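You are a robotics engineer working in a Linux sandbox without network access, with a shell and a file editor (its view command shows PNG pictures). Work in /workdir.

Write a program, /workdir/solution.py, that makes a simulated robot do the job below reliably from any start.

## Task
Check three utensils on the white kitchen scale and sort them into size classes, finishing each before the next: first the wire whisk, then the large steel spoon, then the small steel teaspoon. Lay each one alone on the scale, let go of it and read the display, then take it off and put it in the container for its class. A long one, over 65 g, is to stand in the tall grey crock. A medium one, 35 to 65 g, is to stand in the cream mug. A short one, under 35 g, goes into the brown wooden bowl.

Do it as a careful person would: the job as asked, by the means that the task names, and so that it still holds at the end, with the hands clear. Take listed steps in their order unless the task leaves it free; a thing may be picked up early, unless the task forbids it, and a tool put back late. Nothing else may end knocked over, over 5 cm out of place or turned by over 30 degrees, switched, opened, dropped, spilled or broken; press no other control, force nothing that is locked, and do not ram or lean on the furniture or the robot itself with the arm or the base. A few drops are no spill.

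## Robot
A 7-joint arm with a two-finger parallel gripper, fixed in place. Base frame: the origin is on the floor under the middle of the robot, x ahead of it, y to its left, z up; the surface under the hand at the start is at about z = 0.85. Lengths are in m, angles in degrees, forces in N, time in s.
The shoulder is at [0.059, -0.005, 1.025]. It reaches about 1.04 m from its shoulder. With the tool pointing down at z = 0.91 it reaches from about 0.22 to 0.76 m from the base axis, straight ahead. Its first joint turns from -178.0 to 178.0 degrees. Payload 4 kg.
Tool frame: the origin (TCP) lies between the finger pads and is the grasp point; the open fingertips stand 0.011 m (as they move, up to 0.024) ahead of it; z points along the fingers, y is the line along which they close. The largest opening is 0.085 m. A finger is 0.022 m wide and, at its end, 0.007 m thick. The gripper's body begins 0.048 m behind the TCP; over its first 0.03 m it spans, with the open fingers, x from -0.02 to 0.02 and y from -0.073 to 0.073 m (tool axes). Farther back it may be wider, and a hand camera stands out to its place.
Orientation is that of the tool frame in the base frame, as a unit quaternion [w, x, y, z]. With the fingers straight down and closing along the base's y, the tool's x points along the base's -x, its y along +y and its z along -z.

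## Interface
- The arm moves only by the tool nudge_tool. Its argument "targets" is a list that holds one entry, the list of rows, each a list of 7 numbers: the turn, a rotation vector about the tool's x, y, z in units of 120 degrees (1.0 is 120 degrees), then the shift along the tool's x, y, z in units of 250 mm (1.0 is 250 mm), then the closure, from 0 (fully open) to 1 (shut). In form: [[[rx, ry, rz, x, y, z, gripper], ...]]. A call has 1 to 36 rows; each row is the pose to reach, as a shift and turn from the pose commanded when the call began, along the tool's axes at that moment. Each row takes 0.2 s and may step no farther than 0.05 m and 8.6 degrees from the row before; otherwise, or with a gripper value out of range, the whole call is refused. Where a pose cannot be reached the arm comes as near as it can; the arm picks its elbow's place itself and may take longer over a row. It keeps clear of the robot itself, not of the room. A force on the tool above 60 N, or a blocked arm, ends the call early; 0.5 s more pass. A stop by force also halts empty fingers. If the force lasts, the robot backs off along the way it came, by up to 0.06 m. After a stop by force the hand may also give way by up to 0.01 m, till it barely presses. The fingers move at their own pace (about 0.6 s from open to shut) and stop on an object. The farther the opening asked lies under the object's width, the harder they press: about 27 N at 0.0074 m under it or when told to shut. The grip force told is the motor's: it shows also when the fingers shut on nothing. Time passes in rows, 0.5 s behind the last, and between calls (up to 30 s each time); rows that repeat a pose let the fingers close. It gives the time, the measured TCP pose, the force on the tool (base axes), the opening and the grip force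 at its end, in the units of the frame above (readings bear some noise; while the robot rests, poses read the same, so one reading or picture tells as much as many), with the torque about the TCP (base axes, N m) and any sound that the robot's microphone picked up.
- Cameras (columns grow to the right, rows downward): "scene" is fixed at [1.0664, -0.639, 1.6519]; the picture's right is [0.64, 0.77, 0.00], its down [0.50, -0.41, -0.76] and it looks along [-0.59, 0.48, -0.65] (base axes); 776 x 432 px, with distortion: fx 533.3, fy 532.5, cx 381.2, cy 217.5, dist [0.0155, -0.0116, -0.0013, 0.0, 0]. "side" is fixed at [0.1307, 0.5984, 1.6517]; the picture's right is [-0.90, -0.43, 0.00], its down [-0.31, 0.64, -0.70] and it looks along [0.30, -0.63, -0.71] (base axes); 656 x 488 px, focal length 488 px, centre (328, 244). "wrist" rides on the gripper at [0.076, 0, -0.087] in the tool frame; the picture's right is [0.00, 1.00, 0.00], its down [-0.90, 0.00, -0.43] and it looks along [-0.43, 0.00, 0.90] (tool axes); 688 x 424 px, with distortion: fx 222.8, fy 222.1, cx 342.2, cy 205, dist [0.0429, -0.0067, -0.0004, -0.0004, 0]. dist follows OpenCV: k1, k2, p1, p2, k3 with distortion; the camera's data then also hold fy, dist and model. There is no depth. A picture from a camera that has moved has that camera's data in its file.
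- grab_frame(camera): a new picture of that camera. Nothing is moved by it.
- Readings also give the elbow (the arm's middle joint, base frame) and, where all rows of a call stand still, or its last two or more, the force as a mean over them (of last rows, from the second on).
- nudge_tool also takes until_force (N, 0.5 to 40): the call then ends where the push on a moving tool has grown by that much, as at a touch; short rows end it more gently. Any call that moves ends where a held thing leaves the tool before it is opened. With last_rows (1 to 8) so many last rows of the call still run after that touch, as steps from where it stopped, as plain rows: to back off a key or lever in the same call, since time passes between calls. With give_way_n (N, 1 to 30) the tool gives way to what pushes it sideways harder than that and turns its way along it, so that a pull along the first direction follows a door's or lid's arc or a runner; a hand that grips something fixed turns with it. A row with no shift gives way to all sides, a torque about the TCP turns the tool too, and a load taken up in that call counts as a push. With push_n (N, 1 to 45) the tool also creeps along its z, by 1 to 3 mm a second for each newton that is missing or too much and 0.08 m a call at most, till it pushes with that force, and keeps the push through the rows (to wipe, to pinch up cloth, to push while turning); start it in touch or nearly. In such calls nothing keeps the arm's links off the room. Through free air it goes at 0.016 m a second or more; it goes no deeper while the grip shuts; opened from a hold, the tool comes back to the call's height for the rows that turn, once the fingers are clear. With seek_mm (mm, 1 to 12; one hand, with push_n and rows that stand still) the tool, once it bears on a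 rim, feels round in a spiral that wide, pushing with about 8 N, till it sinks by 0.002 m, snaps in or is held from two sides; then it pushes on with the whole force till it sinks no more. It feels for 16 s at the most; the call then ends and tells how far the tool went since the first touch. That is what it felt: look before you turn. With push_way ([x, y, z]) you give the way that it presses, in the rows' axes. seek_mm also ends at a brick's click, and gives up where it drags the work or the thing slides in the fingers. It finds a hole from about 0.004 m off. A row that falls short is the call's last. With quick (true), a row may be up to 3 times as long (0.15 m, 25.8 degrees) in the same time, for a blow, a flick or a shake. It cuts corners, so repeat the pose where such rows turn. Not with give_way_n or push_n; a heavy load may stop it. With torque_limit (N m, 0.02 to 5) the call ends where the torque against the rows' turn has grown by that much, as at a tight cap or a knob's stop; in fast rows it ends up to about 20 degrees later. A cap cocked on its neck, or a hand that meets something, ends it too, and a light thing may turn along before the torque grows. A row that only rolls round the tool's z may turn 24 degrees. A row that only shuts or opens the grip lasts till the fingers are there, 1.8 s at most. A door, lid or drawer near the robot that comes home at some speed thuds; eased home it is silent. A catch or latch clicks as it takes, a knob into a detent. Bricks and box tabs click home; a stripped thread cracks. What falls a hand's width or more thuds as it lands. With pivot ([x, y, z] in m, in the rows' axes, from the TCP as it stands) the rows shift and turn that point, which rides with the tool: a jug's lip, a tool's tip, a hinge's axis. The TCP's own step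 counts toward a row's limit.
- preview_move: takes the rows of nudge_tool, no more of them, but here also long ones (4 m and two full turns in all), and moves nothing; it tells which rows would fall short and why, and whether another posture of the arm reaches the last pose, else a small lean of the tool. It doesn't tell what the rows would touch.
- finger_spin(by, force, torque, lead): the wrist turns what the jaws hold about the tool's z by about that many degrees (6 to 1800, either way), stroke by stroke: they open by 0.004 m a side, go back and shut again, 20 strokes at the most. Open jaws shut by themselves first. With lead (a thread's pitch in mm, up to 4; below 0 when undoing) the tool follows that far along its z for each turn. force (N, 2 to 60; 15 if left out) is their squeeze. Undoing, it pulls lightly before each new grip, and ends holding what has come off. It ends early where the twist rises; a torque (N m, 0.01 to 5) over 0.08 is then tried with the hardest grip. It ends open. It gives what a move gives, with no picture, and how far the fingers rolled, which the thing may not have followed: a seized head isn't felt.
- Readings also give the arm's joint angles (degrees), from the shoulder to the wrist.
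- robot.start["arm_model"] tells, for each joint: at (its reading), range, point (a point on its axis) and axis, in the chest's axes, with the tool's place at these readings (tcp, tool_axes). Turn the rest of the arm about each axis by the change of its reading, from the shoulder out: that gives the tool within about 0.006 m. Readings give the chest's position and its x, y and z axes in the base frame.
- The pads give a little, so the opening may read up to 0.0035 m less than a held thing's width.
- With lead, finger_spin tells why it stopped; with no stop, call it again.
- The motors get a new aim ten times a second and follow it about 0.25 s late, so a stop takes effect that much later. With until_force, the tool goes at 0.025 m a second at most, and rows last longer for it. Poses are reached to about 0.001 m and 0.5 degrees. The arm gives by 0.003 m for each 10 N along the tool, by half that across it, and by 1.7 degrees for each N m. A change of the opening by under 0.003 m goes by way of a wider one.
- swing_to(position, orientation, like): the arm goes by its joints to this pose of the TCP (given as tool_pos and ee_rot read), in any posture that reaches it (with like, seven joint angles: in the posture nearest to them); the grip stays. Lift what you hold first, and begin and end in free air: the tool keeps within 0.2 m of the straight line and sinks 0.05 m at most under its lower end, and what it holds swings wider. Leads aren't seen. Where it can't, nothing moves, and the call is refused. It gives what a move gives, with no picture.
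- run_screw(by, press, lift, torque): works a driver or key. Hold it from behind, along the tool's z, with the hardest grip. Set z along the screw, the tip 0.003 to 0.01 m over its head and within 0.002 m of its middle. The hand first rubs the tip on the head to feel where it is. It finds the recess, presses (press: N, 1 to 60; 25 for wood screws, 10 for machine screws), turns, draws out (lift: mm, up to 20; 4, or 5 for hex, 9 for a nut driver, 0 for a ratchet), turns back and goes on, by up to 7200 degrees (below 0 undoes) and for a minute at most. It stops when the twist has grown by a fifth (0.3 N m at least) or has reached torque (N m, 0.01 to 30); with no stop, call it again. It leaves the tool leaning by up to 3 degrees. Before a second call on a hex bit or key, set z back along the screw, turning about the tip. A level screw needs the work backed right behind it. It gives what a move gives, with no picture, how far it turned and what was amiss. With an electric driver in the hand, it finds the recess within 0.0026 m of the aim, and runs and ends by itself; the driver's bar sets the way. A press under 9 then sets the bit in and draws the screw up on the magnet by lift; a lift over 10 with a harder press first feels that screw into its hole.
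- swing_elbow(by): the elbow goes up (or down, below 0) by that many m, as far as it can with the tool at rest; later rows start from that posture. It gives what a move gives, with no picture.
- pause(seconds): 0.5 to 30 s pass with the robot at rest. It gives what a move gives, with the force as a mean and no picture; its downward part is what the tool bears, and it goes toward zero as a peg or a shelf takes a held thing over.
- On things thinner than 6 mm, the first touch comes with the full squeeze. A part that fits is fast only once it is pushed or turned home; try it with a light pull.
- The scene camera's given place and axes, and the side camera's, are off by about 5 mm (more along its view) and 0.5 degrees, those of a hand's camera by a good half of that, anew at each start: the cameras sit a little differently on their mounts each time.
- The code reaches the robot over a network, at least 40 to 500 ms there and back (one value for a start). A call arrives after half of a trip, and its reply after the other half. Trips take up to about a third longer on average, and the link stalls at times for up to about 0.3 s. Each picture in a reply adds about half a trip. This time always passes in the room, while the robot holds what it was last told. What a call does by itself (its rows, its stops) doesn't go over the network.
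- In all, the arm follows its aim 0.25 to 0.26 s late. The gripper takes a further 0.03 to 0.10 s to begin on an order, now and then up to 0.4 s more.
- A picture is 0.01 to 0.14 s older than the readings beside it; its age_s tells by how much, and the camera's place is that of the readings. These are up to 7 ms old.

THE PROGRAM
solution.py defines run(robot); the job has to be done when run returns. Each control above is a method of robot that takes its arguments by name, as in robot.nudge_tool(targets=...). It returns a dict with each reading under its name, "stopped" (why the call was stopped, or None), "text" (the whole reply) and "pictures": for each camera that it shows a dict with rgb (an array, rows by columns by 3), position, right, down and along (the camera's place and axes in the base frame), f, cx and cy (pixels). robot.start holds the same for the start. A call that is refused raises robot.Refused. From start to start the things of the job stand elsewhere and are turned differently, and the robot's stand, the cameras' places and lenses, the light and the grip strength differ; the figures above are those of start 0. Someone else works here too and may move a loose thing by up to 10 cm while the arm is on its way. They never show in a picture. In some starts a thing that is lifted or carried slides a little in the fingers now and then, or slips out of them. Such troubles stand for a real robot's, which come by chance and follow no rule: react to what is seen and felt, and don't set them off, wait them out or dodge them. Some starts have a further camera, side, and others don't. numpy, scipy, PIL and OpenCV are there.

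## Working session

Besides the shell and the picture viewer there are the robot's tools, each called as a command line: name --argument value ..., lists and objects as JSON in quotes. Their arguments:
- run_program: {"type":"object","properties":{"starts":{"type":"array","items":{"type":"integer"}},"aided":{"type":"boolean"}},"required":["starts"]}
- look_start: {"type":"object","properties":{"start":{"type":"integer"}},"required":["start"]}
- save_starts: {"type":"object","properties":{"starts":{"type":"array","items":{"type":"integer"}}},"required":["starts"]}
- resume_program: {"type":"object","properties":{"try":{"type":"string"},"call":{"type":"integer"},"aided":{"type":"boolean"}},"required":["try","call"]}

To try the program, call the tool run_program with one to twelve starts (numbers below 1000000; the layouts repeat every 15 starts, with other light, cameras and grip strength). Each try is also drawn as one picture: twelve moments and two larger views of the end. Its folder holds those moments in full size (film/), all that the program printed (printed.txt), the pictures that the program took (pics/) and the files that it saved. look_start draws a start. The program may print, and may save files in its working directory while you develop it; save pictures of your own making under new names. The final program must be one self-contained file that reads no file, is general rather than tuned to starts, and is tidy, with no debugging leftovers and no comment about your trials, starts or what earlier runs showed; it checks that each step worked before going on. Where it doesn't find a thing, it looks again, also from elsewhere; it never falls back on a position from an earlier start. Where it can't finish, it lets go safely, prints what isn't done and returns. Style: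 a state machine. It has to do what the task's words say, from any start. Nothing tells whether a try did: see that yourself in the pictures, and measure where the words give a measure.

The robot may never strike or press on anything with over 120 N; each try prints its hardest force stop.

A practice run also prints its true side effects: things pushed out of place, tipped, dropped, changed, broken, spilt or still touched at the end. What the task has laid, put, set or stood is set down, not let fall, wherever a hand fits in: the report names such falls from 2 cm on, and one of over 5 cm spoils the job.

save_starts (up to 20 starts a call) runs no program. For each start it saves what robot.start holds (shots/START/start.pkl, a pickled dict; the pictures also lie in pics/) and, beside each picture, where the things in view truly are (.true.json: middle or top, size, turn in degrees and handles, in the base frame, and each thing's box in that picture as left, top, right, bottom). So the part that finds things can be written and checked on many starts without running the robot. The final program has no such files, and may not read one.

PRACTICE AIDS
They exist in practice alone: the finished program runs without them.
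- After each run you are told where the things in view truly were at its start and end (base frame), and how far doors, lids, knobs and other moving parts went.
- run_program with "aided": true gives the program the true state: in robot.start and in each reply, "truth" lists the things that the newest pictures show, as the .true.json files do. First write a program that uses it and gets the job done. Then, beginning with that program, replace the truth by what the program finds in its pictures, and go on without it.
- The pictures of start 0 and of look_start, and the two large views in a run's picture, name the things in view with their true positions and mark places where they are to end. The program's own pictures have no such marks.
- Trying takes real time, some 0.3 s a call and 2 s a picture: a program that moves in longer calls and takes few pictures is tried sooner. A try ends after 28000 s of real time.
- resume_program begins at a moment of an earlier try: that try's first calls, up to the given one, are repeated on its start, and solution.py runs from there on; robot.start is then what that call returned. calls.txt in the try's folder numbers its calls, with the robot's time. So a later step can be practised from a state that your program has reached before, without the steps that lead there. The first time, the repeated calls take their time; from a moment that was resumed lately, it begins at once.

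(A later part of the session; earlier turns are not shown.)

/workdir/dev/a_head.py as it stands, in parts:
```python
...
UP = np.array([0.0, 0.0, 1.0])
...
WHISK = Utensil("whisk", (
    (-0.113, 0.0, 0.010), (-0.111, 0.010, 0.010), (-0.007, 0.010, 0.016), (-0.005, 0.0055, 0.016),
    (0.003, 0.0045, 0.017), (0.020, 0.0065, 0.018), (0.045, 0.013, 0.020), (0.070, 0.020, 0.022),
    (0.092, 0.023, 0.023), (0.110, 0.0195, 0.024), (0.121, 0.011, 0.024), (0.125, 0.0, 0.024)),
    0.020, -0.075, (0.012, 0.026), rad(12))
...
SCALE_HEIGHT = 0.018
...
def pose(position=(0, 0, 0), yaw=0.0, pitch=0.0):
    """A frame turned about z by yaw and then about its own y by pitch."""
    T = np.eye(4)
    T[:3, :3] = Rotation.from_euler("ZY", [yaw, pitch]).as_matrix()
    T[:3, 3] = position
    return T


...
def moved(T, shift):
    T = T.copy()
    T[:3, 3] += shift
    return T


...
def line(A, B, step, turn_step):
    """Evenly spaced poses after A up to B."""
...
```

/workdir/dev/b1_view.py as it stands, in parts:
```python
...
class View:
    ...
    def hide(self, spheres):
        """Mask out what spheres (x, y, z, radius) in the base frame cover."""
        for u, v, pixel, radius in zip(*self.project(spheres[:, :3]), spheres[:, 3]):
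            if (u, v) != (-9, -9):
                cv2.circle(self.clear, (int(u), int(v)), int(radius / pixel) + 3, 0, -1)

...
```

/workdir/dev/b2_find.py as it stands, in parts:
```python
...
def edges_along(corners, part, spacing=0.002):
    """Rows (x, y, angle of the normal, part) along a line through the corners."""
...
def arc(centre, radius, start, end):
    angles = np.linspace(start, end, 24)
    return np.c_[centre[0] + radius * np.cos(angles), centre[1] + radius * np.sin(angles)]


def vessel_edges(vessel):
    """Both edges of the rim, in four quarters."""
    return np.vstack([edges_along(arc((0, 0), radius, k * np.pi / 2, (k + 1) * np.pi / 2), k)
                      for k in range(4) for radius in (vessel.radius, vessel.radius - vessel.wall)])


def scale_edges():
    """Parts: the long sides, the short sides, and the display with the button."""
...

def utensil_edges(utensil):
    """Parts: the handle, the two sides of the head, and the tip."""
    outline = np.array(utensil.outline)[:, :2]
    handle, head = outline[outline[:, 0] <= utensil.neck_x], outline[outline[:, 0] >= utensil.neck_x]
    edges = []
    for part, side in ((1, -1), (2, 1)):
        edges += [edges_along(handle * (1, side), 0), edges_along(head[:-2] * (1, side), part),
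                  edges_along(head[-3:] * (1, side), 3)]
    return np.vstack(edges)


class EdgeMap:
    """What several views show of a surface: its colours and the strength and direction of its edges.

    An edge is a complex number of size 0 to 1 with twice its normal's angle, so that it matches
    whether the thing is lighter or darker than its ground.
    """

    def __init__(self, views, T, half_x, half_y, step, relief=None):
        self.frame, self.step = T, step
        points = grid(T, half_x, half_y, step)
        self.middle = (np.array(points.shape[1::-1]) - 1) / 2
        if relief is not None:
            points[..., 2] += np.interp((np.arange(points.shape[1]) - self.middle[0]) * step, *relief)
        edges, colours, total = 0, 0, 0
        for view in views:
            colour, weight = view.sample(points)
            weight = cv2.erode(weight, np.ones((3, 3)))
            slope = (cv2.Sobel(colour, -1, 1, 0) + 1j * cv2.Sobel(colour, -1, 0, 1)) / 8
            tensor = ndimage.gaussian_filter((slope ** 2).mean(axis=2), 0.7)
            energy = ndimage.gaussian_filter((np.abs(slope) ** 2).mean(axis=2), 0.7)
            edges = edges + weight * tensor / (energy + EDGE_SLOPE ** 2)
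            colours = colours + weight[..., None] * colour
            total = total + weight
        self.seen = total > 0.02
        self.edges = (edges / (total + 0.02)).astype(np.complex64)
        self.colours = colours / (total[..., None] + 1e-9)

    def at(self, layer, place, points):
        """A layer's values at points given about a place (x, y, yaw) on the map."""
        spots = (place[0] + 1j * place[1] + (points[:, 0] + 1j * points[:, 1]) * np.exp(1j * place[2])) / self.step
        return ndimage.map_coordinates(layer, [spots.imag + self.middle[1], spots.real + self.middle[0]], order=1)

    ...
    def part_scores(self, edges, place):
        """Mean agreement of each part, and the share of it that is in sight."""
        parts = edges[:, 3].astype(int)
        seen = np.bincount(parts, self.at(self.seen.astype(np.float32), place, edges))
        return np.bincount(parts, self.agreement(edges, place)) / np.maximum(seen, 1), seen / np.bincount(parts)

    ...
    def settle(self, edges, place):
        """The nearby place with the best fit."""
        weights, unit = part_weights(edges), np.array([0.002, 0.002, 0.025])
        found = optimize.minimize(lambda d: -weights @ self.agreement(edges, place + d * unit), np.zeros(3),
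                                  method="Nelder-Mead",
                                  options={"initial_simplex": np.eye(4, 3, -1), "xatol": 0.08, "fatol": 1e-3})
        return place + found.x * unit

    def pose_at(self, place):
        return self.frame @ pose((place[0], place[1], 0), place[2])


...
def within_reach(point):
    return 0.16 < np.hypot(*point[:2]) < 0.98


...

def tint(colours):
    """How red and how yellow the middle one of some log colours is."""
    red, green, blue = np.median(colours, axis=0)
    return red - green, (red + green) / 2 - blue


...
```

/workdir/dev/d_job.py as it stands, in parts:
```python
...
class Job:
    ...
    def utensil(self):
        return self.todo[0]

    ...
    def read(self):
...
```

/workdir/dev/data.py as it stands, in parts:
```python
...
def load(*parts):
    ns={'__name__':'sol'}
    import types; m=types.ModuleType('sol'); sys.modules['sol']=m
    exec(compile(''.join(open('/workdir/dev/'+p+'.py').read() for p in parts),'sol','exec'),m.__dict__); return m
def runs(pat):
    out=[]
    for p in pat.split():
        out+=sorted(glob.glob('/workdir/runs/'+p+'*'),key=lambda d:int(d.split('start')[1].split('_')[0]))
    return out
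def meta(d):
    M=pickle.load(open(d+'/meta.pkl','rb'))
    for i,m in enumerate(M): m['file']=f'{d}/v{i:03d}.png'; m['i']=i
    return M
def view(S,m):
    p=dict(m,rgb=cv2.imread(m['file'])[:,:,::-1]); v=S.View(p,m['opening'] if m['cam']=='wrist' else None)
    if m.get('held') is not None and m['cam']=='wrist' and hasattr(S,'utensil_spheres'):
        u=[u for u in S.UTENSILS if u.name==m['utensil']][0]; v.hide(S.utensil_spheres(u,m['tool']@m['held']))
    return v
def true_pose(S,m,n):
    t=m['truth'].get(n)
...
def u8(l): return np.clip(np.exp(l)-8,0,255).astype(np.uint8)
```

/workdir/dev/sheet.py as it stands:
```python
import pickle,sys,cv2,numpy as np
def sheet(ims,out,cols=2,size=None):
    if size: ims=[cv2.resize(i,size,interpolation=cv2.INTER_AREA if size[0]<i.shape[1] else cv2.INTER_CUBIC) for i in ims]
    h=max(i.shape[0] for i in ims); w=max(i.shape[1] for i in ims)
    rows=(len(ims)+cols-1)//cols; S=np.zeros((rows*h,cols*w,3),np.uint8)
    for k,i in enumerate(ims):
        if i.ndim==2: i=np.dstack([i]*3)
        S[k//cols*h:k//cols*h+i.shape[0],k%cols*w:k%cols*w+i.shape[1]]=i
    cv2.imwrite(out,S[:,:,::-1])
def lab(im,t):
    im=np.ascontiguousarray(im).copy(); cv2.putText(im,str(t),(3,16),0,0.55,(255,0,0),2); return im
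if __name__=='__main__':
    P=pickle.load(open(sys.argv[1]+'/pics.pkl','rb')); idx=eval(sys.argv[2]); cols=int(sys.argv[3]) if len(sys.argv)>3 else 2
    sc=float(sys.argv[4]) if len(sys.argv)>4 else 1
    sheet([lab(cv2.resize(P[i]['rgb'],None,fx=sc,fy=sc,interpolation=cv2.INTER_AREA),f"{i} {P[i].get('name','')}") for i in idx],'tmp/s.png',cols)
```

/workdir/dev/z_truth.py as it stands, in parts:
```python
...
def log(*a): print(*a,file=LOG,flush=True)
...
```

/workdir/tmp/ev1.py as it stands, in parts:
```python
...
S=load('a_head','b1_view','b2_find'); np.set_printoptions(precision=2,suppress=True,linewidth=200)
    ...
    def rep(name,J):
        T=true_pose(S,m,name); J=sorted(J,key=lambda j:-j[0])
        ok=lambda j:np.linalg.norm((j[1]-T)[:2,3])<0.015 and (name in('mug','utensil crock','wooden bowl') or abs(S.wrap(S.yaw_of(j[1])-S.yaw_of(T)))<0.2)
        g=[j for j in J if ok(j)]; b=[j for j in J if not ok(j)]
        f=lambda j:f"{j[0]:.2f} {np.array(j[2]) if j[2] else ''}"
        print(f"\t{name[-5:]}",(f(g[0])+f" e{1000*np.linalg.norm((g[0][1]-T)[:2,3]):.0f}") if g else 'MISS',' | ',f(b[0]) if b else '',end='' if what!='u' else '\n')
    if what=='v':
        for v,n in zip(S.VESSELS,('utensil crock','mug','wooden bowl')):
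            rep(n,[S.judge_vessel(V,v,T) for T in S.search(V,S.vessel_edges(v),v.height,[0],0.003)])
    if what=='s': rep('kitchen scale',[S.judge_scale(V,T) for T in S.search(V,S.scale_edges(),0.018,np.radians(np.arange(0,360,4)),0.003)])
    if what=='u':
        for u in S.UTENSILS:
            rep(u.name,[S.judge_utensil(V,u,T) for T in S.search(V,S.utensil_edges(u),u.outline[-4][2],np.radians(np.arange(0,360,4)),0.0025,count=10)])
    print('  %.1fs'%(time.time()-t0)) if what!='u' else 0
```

```bash
cd /workdir; python3 - <<'E'
s=open('dev/b2_find.py').read()
a=s.index('def utensil_edges'); b=s.index('class EdgeMap')
s=s[:a]+'''def utensil_edges(utensil):
    """Parts: the handle, the two sides of the head, the tip, and a whisk's inner wires."""
    outline = np.array(utensil.outline)[:, :2]
    handle, head = outline[outline[:, 0] <= utensil.neck_x], outline[outline[:, 0] >= utensil.neck_x]
    edges = []
    for part, side in ((1, -1), (2, 1)):
        edges += [edges_along(handle * (1, side), 0), edges_along(head[:-2] * (1, side), part),
                  edges_along(head[-3:] * (1, side), 3)]
        if utensil is WHISK:
            edges += [edges_along(head[:-3] * (1, side * share), 4) for share in (0.25, 0.6)]
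    return np.vstack(edges)


'''+s[b:]
a=s.index('def tint(')
s=s[:a]+'''def tint(chart, place, points):
    """How red, how yellow and how light the surface is at points about a place."""
    points = points[chart.at(chart.seen, place, points) > 0.9]
    if not len(points):
        return np.zeros(3)
    red, green, blue = (np.median(chart.at(chart.colours[..., k], place, points)) for k in range(3))
    return np.array([red - green, (red + green) / 2 - blue, green])


def judge_vessel(view, vessel, T):
    edges, half = vessel_edges(vessel), vessel.radius + 0.02
    chart = EdgeMap([view], moved(pose(T[:3, 3]), UP * vessel.height), half, half, 0.0015)
    if chart.part_scores(edges, np.zeros(3))[1].mean() < 0.6:
        return None
    place = chart.settle(edges, np.zeros(3))
    scores, seen = chart.part_scores(edges, place)
    colour = tint(chart, place, arc((0, 0), vessel.radius - 0.009, 0, 2 * np.pi))
    score = np.mean(np.maximum(scores[seen > 0.3], 0.01) ** 0.5) ** 2
    return score, moved(pose(chart.pose_at(place)[:3, 3]), -UP * vessel.height), chart.quality * seen.mean(), colour


def judge_scale(view, T):
    edges = scale_edges()
    chart = EdgeMap([view], moved(T, UP * SCALE_HEIGHT), 0.13, 0.105, 0.0015)
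    if chart.part_scores(edges, np.zeros(3))[1].min() < 0.3:
        return None
    place = chart.settle(edges, np.zeros(3))
    scores, seen = chart.part_scores(edges, place)
    return np.exp(np.log(np.maximum(scores, 0.01)).mean()), moved(chart.pose_at(place), -UP * SCALE_HEIGHT), chart.quality * seen.mean(), scores


def judge_utensil(view, utensil, T):
    edges = utensil_edges(utensil)
    x, half, height = np.array(utensil.outline).T
    chart = EdgeMap([view], T, x[-1] + 0.03, 0.045, 0.001, (x, height))
    if chart.part_scores(edges, np.zeros(3))[1].min() < 0.5:
        return None
    place = chart.settle(edges, np.zeros(3))
    scores, seen = chart.part_scores(edges, place)
    around = edges[edges[:, 3] < 4]
    outward = np.c_[np.cos(around[:, 2]), np.sin(around[:, 2])] * np.sign(around[:, 1:2] * np.sin(around[:, 2:3]))
    around[:, :2] += 0.012 * outward
    clutter = np.mean(np.abs(chart.at(chart.edges, place, around)))
    colour = tint(chart, place, np.c_[np.linspace(x[0], x[-1], 30), np.zeros(30)])
    return np.exp(np.log(np.maximum(scores, 0.01)).mean()), chart.pose_at(place), chart.quality * seen.mean(), (*scores, clutter, *colour[:2])


def pooled(judge, views, *args):
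    fits = [fit for fit in (judge(view, *args) for view in views) if fit]
    if not fits:
        return 0.0, args[-1], None
    scores, poses, weights, extra = (np.array(column) for column in zip(*fits))
    best = poses[np.argmax(scores * weights)]
    T = best.copy()
    T[:3, 3] = np.average(poses[:, :3, 3], axis=0, weights=weights * scores ** 2)
    return np.average(scores, weights=weights), T, (*np.average(extra, axis=0, weights=weights), len(fits))


'''
s=s.replace("self.seen = total > 0.02\n","self.seen = (total > 0.02).astype(np.float32)\n        self.quality = total.sum() / max(self.seen.sum(), 1)\n").replace("self.seen.astype(np.float32)","self.seen")
s=s.replace("return 0.16 < np.hypot","return 0.2 < np.hypot")
open('dev/b2_find.py','w').write(s)
s=open('dev/data.py').read()
s=s.replace("    return v\n","    v.hide(np.array([(0.06,0,z,0.06) for z in np.arange(0.76,1.15,0.03)]+[(-0.05,0.165,z,0.04) for z in np.arange(0.76,1.3,0.03)]))\n    return v\n").replace("hasattr(S,'utensil_spheres')","hasattr(S,'utensil_spheres')")
open('dev/data.py','w').write(s)
s=open('tmp/ev1.py').read()
s=s.replace("S.judge_vessel(V,v,T)","S.pooled(S.judge_vessel,V,v,T)").replace("S.judge_scale(V,T)","S.pooled(S.judge_scale,V,T)").replace("S.judge_utensil(V,u,T)","S.pooled(S.judge_utensil,V,u,T)")
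s=s.replace("f(b[0]) if b else ''","(f(b[0])+min([(np.linalg.norm(b[0][1][:2,3]-t.get('centre',[9,9])[:2]),' '+k[:5]) for k,t in tr.items()]+[(0.1,' -')])[1]) if b else ''")
open('tmp/ev1.py','w').write(s)
E
python3 tmp/ev1.py v "006 007" | sed 's/  */ /g' & python3 tmp/ev1.py u "006 007" | sed 's/  */ /g; s/0\././g' > tmp/o.txt; wait; cat tmp/o.txt
```

```text
0	crock 0.77 [0.03 0.04 5.07 2. ] e5 | 0.80 [0.23 0.14 4.77 1. ] -	mug 0.77 [0.08 0.22 5.09 2. ] e4 | 0.40 [0.37 0.22 4.49 1. ] -	 bowl 0.90 [0.53 0.84 4.06 4. ] e4 | 0.48 [0.04 0.04 4.99 2. ] utens 5.3s
1	crock 0.78 [0.05 0.07 4.96 1. ] e1 | 0.81 [0.5 0.84 4.22 3. ] woode	mug 0.77 [0.07 0.22 5.09 2. ] e1 | 0.51 [0.37 0.61 4.21 3. ] woode	 bowl 0.92 [0.55 0.92 4.19 3. ] e3 | 0.76 [0.05 0.07 4.96 1. ] utens 2.7s
2	crock 0.77 [0.01 0.01 4.53 1. ] e6 | 0.83 [0.15 0.1 4.37 1. ] -	mug 0.81 [0.08 0.23 4.85 2. ] e4 | 0.45 [0.39 0.61 3.88 2. ] woode	 bowl 0.90 [0.49 0.79 3.73 3. ] e5 | 0.83 [0.16 0.1 4.37 1. ] - 1.7s
3	crock 0.82 [0.02 0.02 4.98 3. ] e1 | 0.56 [0.33 0.44 4.37 3. ] -	mug 0.89 [0.07 0.21 4.78 4. ] e1 | 0.44 [0.04 0.01 3.4 2. ] -	 bowl 0.88 [0.46 0.69 4. 3. ] e4 | 0.49 [0.01 0.02 4.85 2. ] utens 2.2s
4	crock 0.72 [0.02 0.03 5.21 2. ] e7 | 0.90 [0.1 0.07 4.87 1. ] -	mug 0.49 [0.06 0.17 5.14 2. ] e8 | 0.83 [0.03 0.06 4.83 1. ] -	 bowl 0.82 [0.46 0.78 4.33 3. ] e12 | 0.89 [0.11 0.08 4.87 1. ] - 2.1s
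5	crock 0.82 [0.02 0.02 4.77 5. ] e4 | 0.49 [0.3 0.49 4.43 5. ] woode	mug 0.84 [0.08 0.23 4.87 3. ] e3 | 0.38 [0.09 0.06 3.37 2. ] -	 bowl 0.89 [0.57 0.92 3.98 5. ] e4 | 0.86 [0.19 0.11 4.49 2. ] - 2.5s
6	crock 0.81 [0.02 0.02 4.86 2. ] e5 | 0.89 [0.5 0.77 4.02 2. ] woode	mug 0.79 [0.07 0.21 4.77 5. ] e4 | 0.33 [ 0.02 -0.02 3.8 1. ] -	 bowl 0.89 [0.5 0.72 4. 3. ] e4 | 0.42 [ 0.01 -0. 5.03 2. ] utens 3.3s
7	crock 0.81 [0. 0.01 4.52 2. ] e2 | 0.80 [0.27 0.18 4.3 1. ] -	mug 0.86 [0.07 0.21 4.61 5. ] e0 | 0.36 [0.14 0.17 5.35 1. ] -	 bowl 0.89 [0.5 0.89 3.95 4. ] e2 | 0.54 [-0. 0. 4.53 2. ] - 2.8s
8	crock 0.82 [0.01 0.01 4.99 5. ] e2 | 0.84 [0.13 0.06 4.77 2. ] -	mug 0.80 [0.07 0.2 5.03 2. ] e1 | 0.42 [0.41 0.2 4.28 2. ] -	 bowl 0.83 [0.52 0.82 4.31 4. ] e4 | 0.80 [0.1 0.05 4.77 2. ] - 2.6s
9	crock 0.77 [0.02 0.03 5. 4. ] e7 | 0.68 [-0.01 -0.02 4.15 1. ] -	mug 0.49 [0.06 0.18 4.86 4. ] e8 | 0.80 [0.02 0.04 4.83 2. ] -	 bowl 0.85 [0.5 0.77 4.21 5. ] e8 | 0.89 [0.19 0.1 4.71 3. ] - 2.9s
10	crock 0.82 [0.04 0.07 4.89 2. ] e5 | 0.72 [0.06 0.02 3.96 2. ] -	mug 0.78 [0.1 0.24 4.75 5. ] e5 | 0.33 [0.01 0.04 3.73 2. ] -	 bowl 0.90 [0.49 0.74 4.09 4. ] e5 | 0.42 [0.02 0.03 5.11 2. ] utens 2.8s
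0	whisk MISS | .42 [.34 .31 .52 .56 .41 .11 .02 .02 1. ] table
	spoon .71 [.7 .75 .88 .55 .17 .01 .01 1. ] e6 | .49 [ .26 .7 .52 .58 .24 -. -.01 1. ] -
	spoon .74 [.74 .88 .8 .57 .15 .02 .02 3. ] e5 | .60 [.66 .47 .61 .71 .18 .01 .02 2. ] table
1	whisk .50 [.42 .64 .64 .43 .43 .2 .03 .04 4. ] e6 | .32 [.4 .13 .36 .76 .24 .17 .04 .05 2. ] table
	spoon .74 [.63 .82 .74 .77 .19 .06 .07 2. ] e1 | .45 [.17 .76 .83 .48 .28 .14 .14 2. ] woode
	spoon .75 [.69 .8 .82 .7 .16 .03 .01 2. ] e4 | .52 [.62 .43 .42 .65 .18 .05 .06 1. ] table
2	whisk MISS | .50 [.44 .62 .58 .64 .32 .13 .02 .03 2. ] table
	spoon .65 [.73 .68 .53 .67 .25 .02 .04 2. ] e4 | .54 [.4 .56 .58 .66 .27 .1 .16 2. ] table
	spoon .76 [.73 .83 .9 .62 .18 .03 .05 3. ] e4 | .60 [.48 .61 .59 .76 .26 .01 .02 2. ] table
3	whisk .51 [.52 .76 .71 .71 .19 .21 .01 . 3. ] e2 | .35 [.36 .15 .37 .74 .35 .2 .05 .06 2. ] table
	spoon .73 [.76 .64 .8 .73 .2 .04 .06 3. ] e1 | .38 [.44 .2 .37 .69 .06 .04 .02 3. ] teasp
	spoon .80 [.77 .88 .75 .83 .18 .05 .05 3. ] e3 | .51 [.71 .52 .65 .3 .29 .03 .04 3. ] table
4	whisk MISS | .42 [.32 .38 .49 .43 .53 .22 .01 .02 1. ] teasp
	spoon .66 [.54 .69 .76 .67 .15 .02 .06 2. ] e8 | .51 [.4 .72 .58 .4 .34 .01 .01 1. ] teasp
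	spoon .65 [.56 .74 .57 .8 .42 .02 .01 2. ] e7 | .45 [.57 .54 .32 .46 .13 .01 .03 4. ] table
5	whisk .47 [.43 .64 .39 .57 .39 .22 . .01 3. ] e7 | .39 [ .39 .53 .49 .35 .27 .15 -.02 -.04 1. ] -
	spoon .70 [.65 .63 .83 .72 .21 .01 .02 4. ] e3 | .42 [.52 .21 .71 .43 .08 .01 . 3. ] teasp
	spoon .80 [ .84 .82 .88 .69 .18 .01 -. 4. ] e2 | .51 [.59 .53 .44 .54 .21 .01 .03 3. ] table
6	whisk .40 [.61 .61 .3 .55 .18 .26 .02 .01 2. ] e3 | .40 [ .39 .6 .47 .37 .24 .15 .01 -.01 1. ] -
	spoon .73 [.57 .74 .89 .74 .18 .03 .04 3. ] e4 | .35 [ .23 .16 .81 .52 .08 -.01 -.04 2. ] teasp
	spoon .64 [ .39 .69 .86 .72 .17 -.01 -.05 3. ] e3 | .56 [.4 .64 .65 .59 .2 .02 .01 3. ] teasp
7	whisk .49 [.49 .53 .46 .56 .41 .24 .01 .02 2. ] e3 | .41 [ .36 .32 .55 .4 .45 .28 -. .03 2. ] kitch
	spoon .74 [.68 .9 .81 .6 .25 .02 .04 2. ] e3 | .39 [ .43 .76 .45 .16 .09 -.01 -. 3. ] teasp
	spoon .80 [.87 .91 .69 .76 .19 .02 .01 3. ] e1 | .55 [.78 .52 .42 .61 .25 .04 .08 3. ] table
8	whisk MISS | .55 [.45 .69 .62 .84 .33 .11 . .01 1. ] table
	spoon .69 [.74 .66 .59 .8 .22 .03 .05 1. ] e1 | .48 [.61 .64 .39 .34 .21 .01 .03 1. ] table
	spoon .71 [.78 .78 .62 .7 .19 .02 .03 3. ] e1 | .58 [.49 .55 .57 .73 .28 . . 2. ] table
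9	whisk .44 [.4 .56 .49 .53 .3 .16 . .02 3. ] e2 | .18 [.21 .08 .78 .22 .08 .09 .16 .29 1. ] -
	spoon .69 [.56 .85 .76 .65 .16 .01 .03 2. ] e6 | .31 [ .17 .53 .23 .43 .19 -.01 .01 2. ] kitch
	spoon .71 [.7 .55 .86 .79 .17 .01 .02 3. ] e4 | .48 [.28 .64 .65 .46 .14 .16 .17 1. ] -
10	whisk .51 [.57 .51 .6 .54 .39 .18 .04 .03 2. ] e6 | .28 [.29 .45 .26 .34 .26 .15 .01 .02 2. ] table
	spoon .67 [.64 .75 .69 .6 .22 .02 .03 2. ] e5 | .39 [.37 .55 .18 .66 .09 .03 .03 3. ] teasp
	spoon .71 [.67 .65 .76 .79 .14 .03 .04 3. ] e4 | .42 [.57 .28 .42 .64 .18 .02 .04 3. ] table
```

```bash
cd /workdir; cat > tmp/v2.py <<'E'
import sys,time; sys.path.insert(0,'dev')
from data import *
S=load('a_head','b1_view','b2_find'); ims=[]
for d in (runs('006')[0],runs('007')[3],runs('007')[7]):
    M=[m for m in meta(d) if m['tag']=='survey'][:6]; V=[view(S,m) for m in M]
    c=S.EdgeMap(V,S.moved(S.WORK_AREA[0],S.UP*0.02),0.55,0.85,0.0025)
    e=c.edges; hsv=np.dstack([(np.angle(e)/np.pi*90)%180,np.full(e.shape,200),np.abs(e)*255]).astype(np.uint8)
    ims+=[np.rot90(u8(c.colours))[::1][:, :],np.rot90(cv2.cvtColor(hsv,cv2.COLOR_HSV2RGB))]
ims=[np.ascontiguousarray(i) for i in ims]
sheet(ims,'tmp/s.png',2)
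E
python3 tmp/v2.py
```

```text
(no output)
```

View /workdir/tmp/s.png

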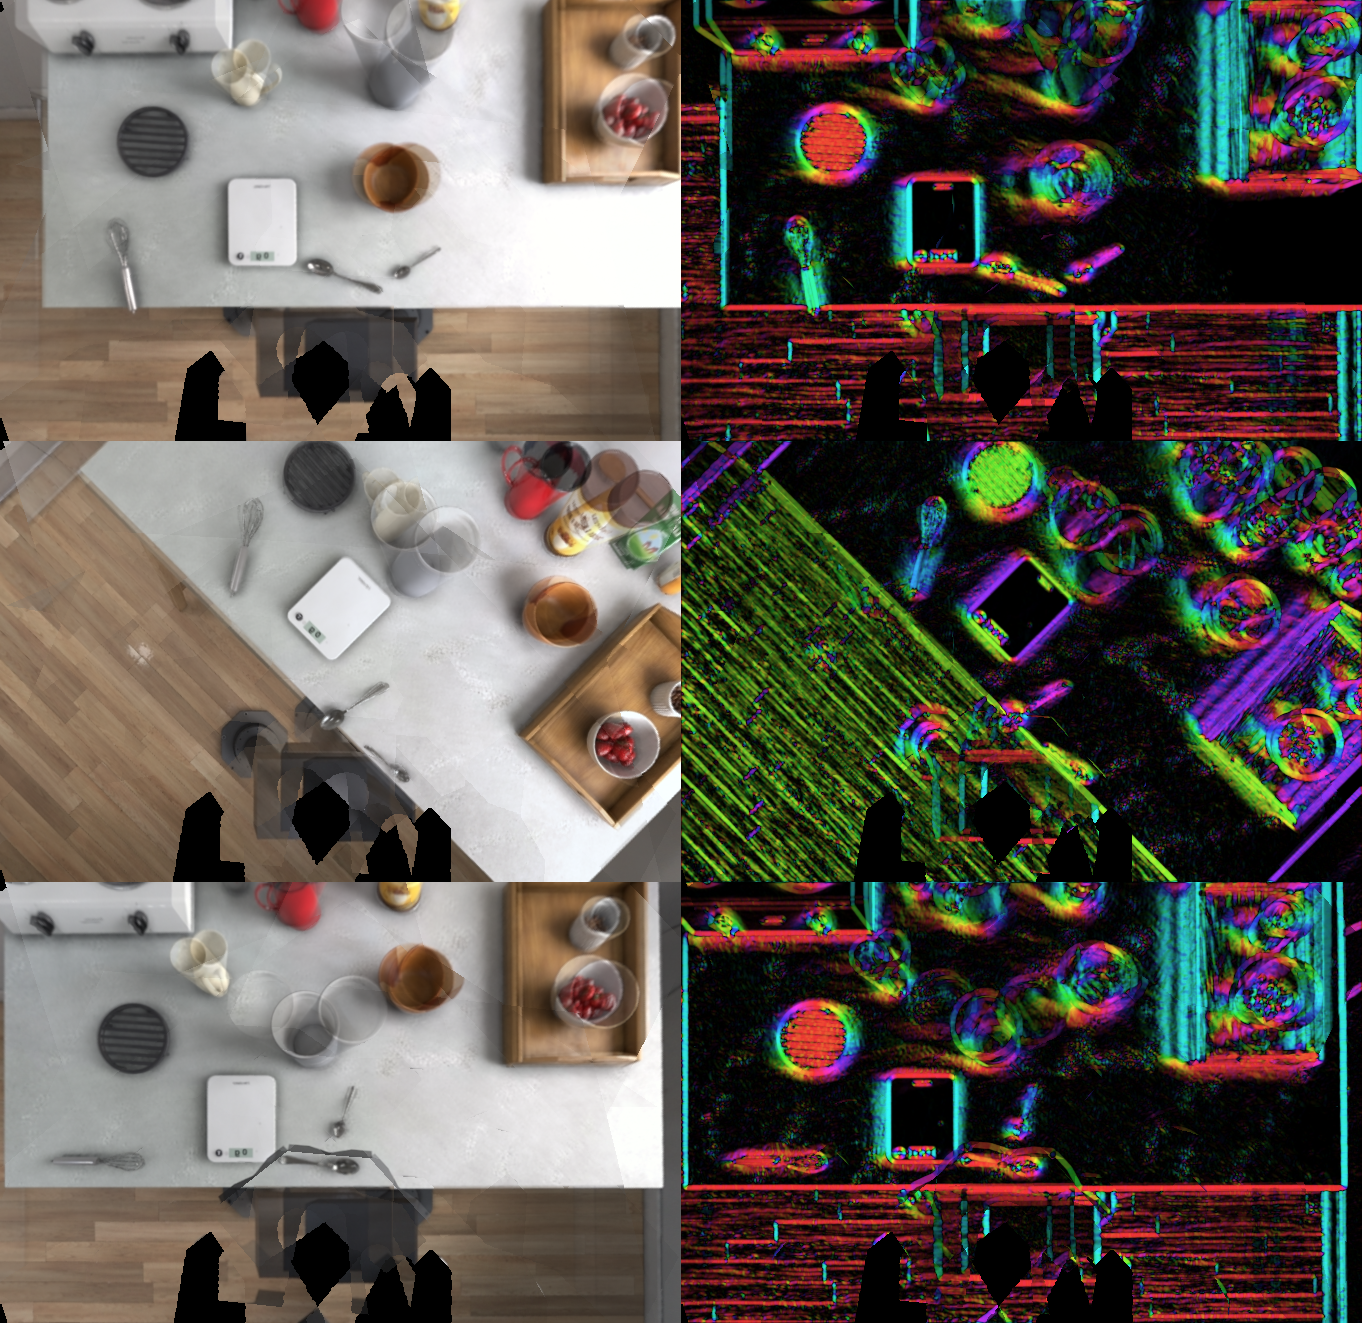

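```bash
cd /workdir; cat > tmp/v3.py <<'E'
import sys,time; sys.path.insert(0,'dev')
from data import *
ims=[]
for d in runs('006 007')[:10:1]:
    M=[m for m in meta(d) if m['tag']=='survey'][:6]
    A=np.array([cv2.imread(m['file'])[:,:,::-1] for m in M]).max(0)
    ims.append(A)
o=[]
for k in (0,4,8):
    im=cv2.resize(ims[k][225:345,170:520],None,fx=4,fy=4,interpolation=cv2.INTER_CUBIC)
    for u in range(170,520,10): cv2.line(im,((u-170)*4+2,0),((u-170)*4+2,16 if u%50==0 else 7),(255,0,0),1)
    for v in range(230,345,10): cv2.line(im,(690,(v-225)*4+2),(710+20*(v%50==0),(v-225)*4+2),(255,0,0),1)
    o.append(im[:400])
sheet(o,'tmp/s.png',1)
E
python3 tmp/v3.py
```

```text
(no output)
```

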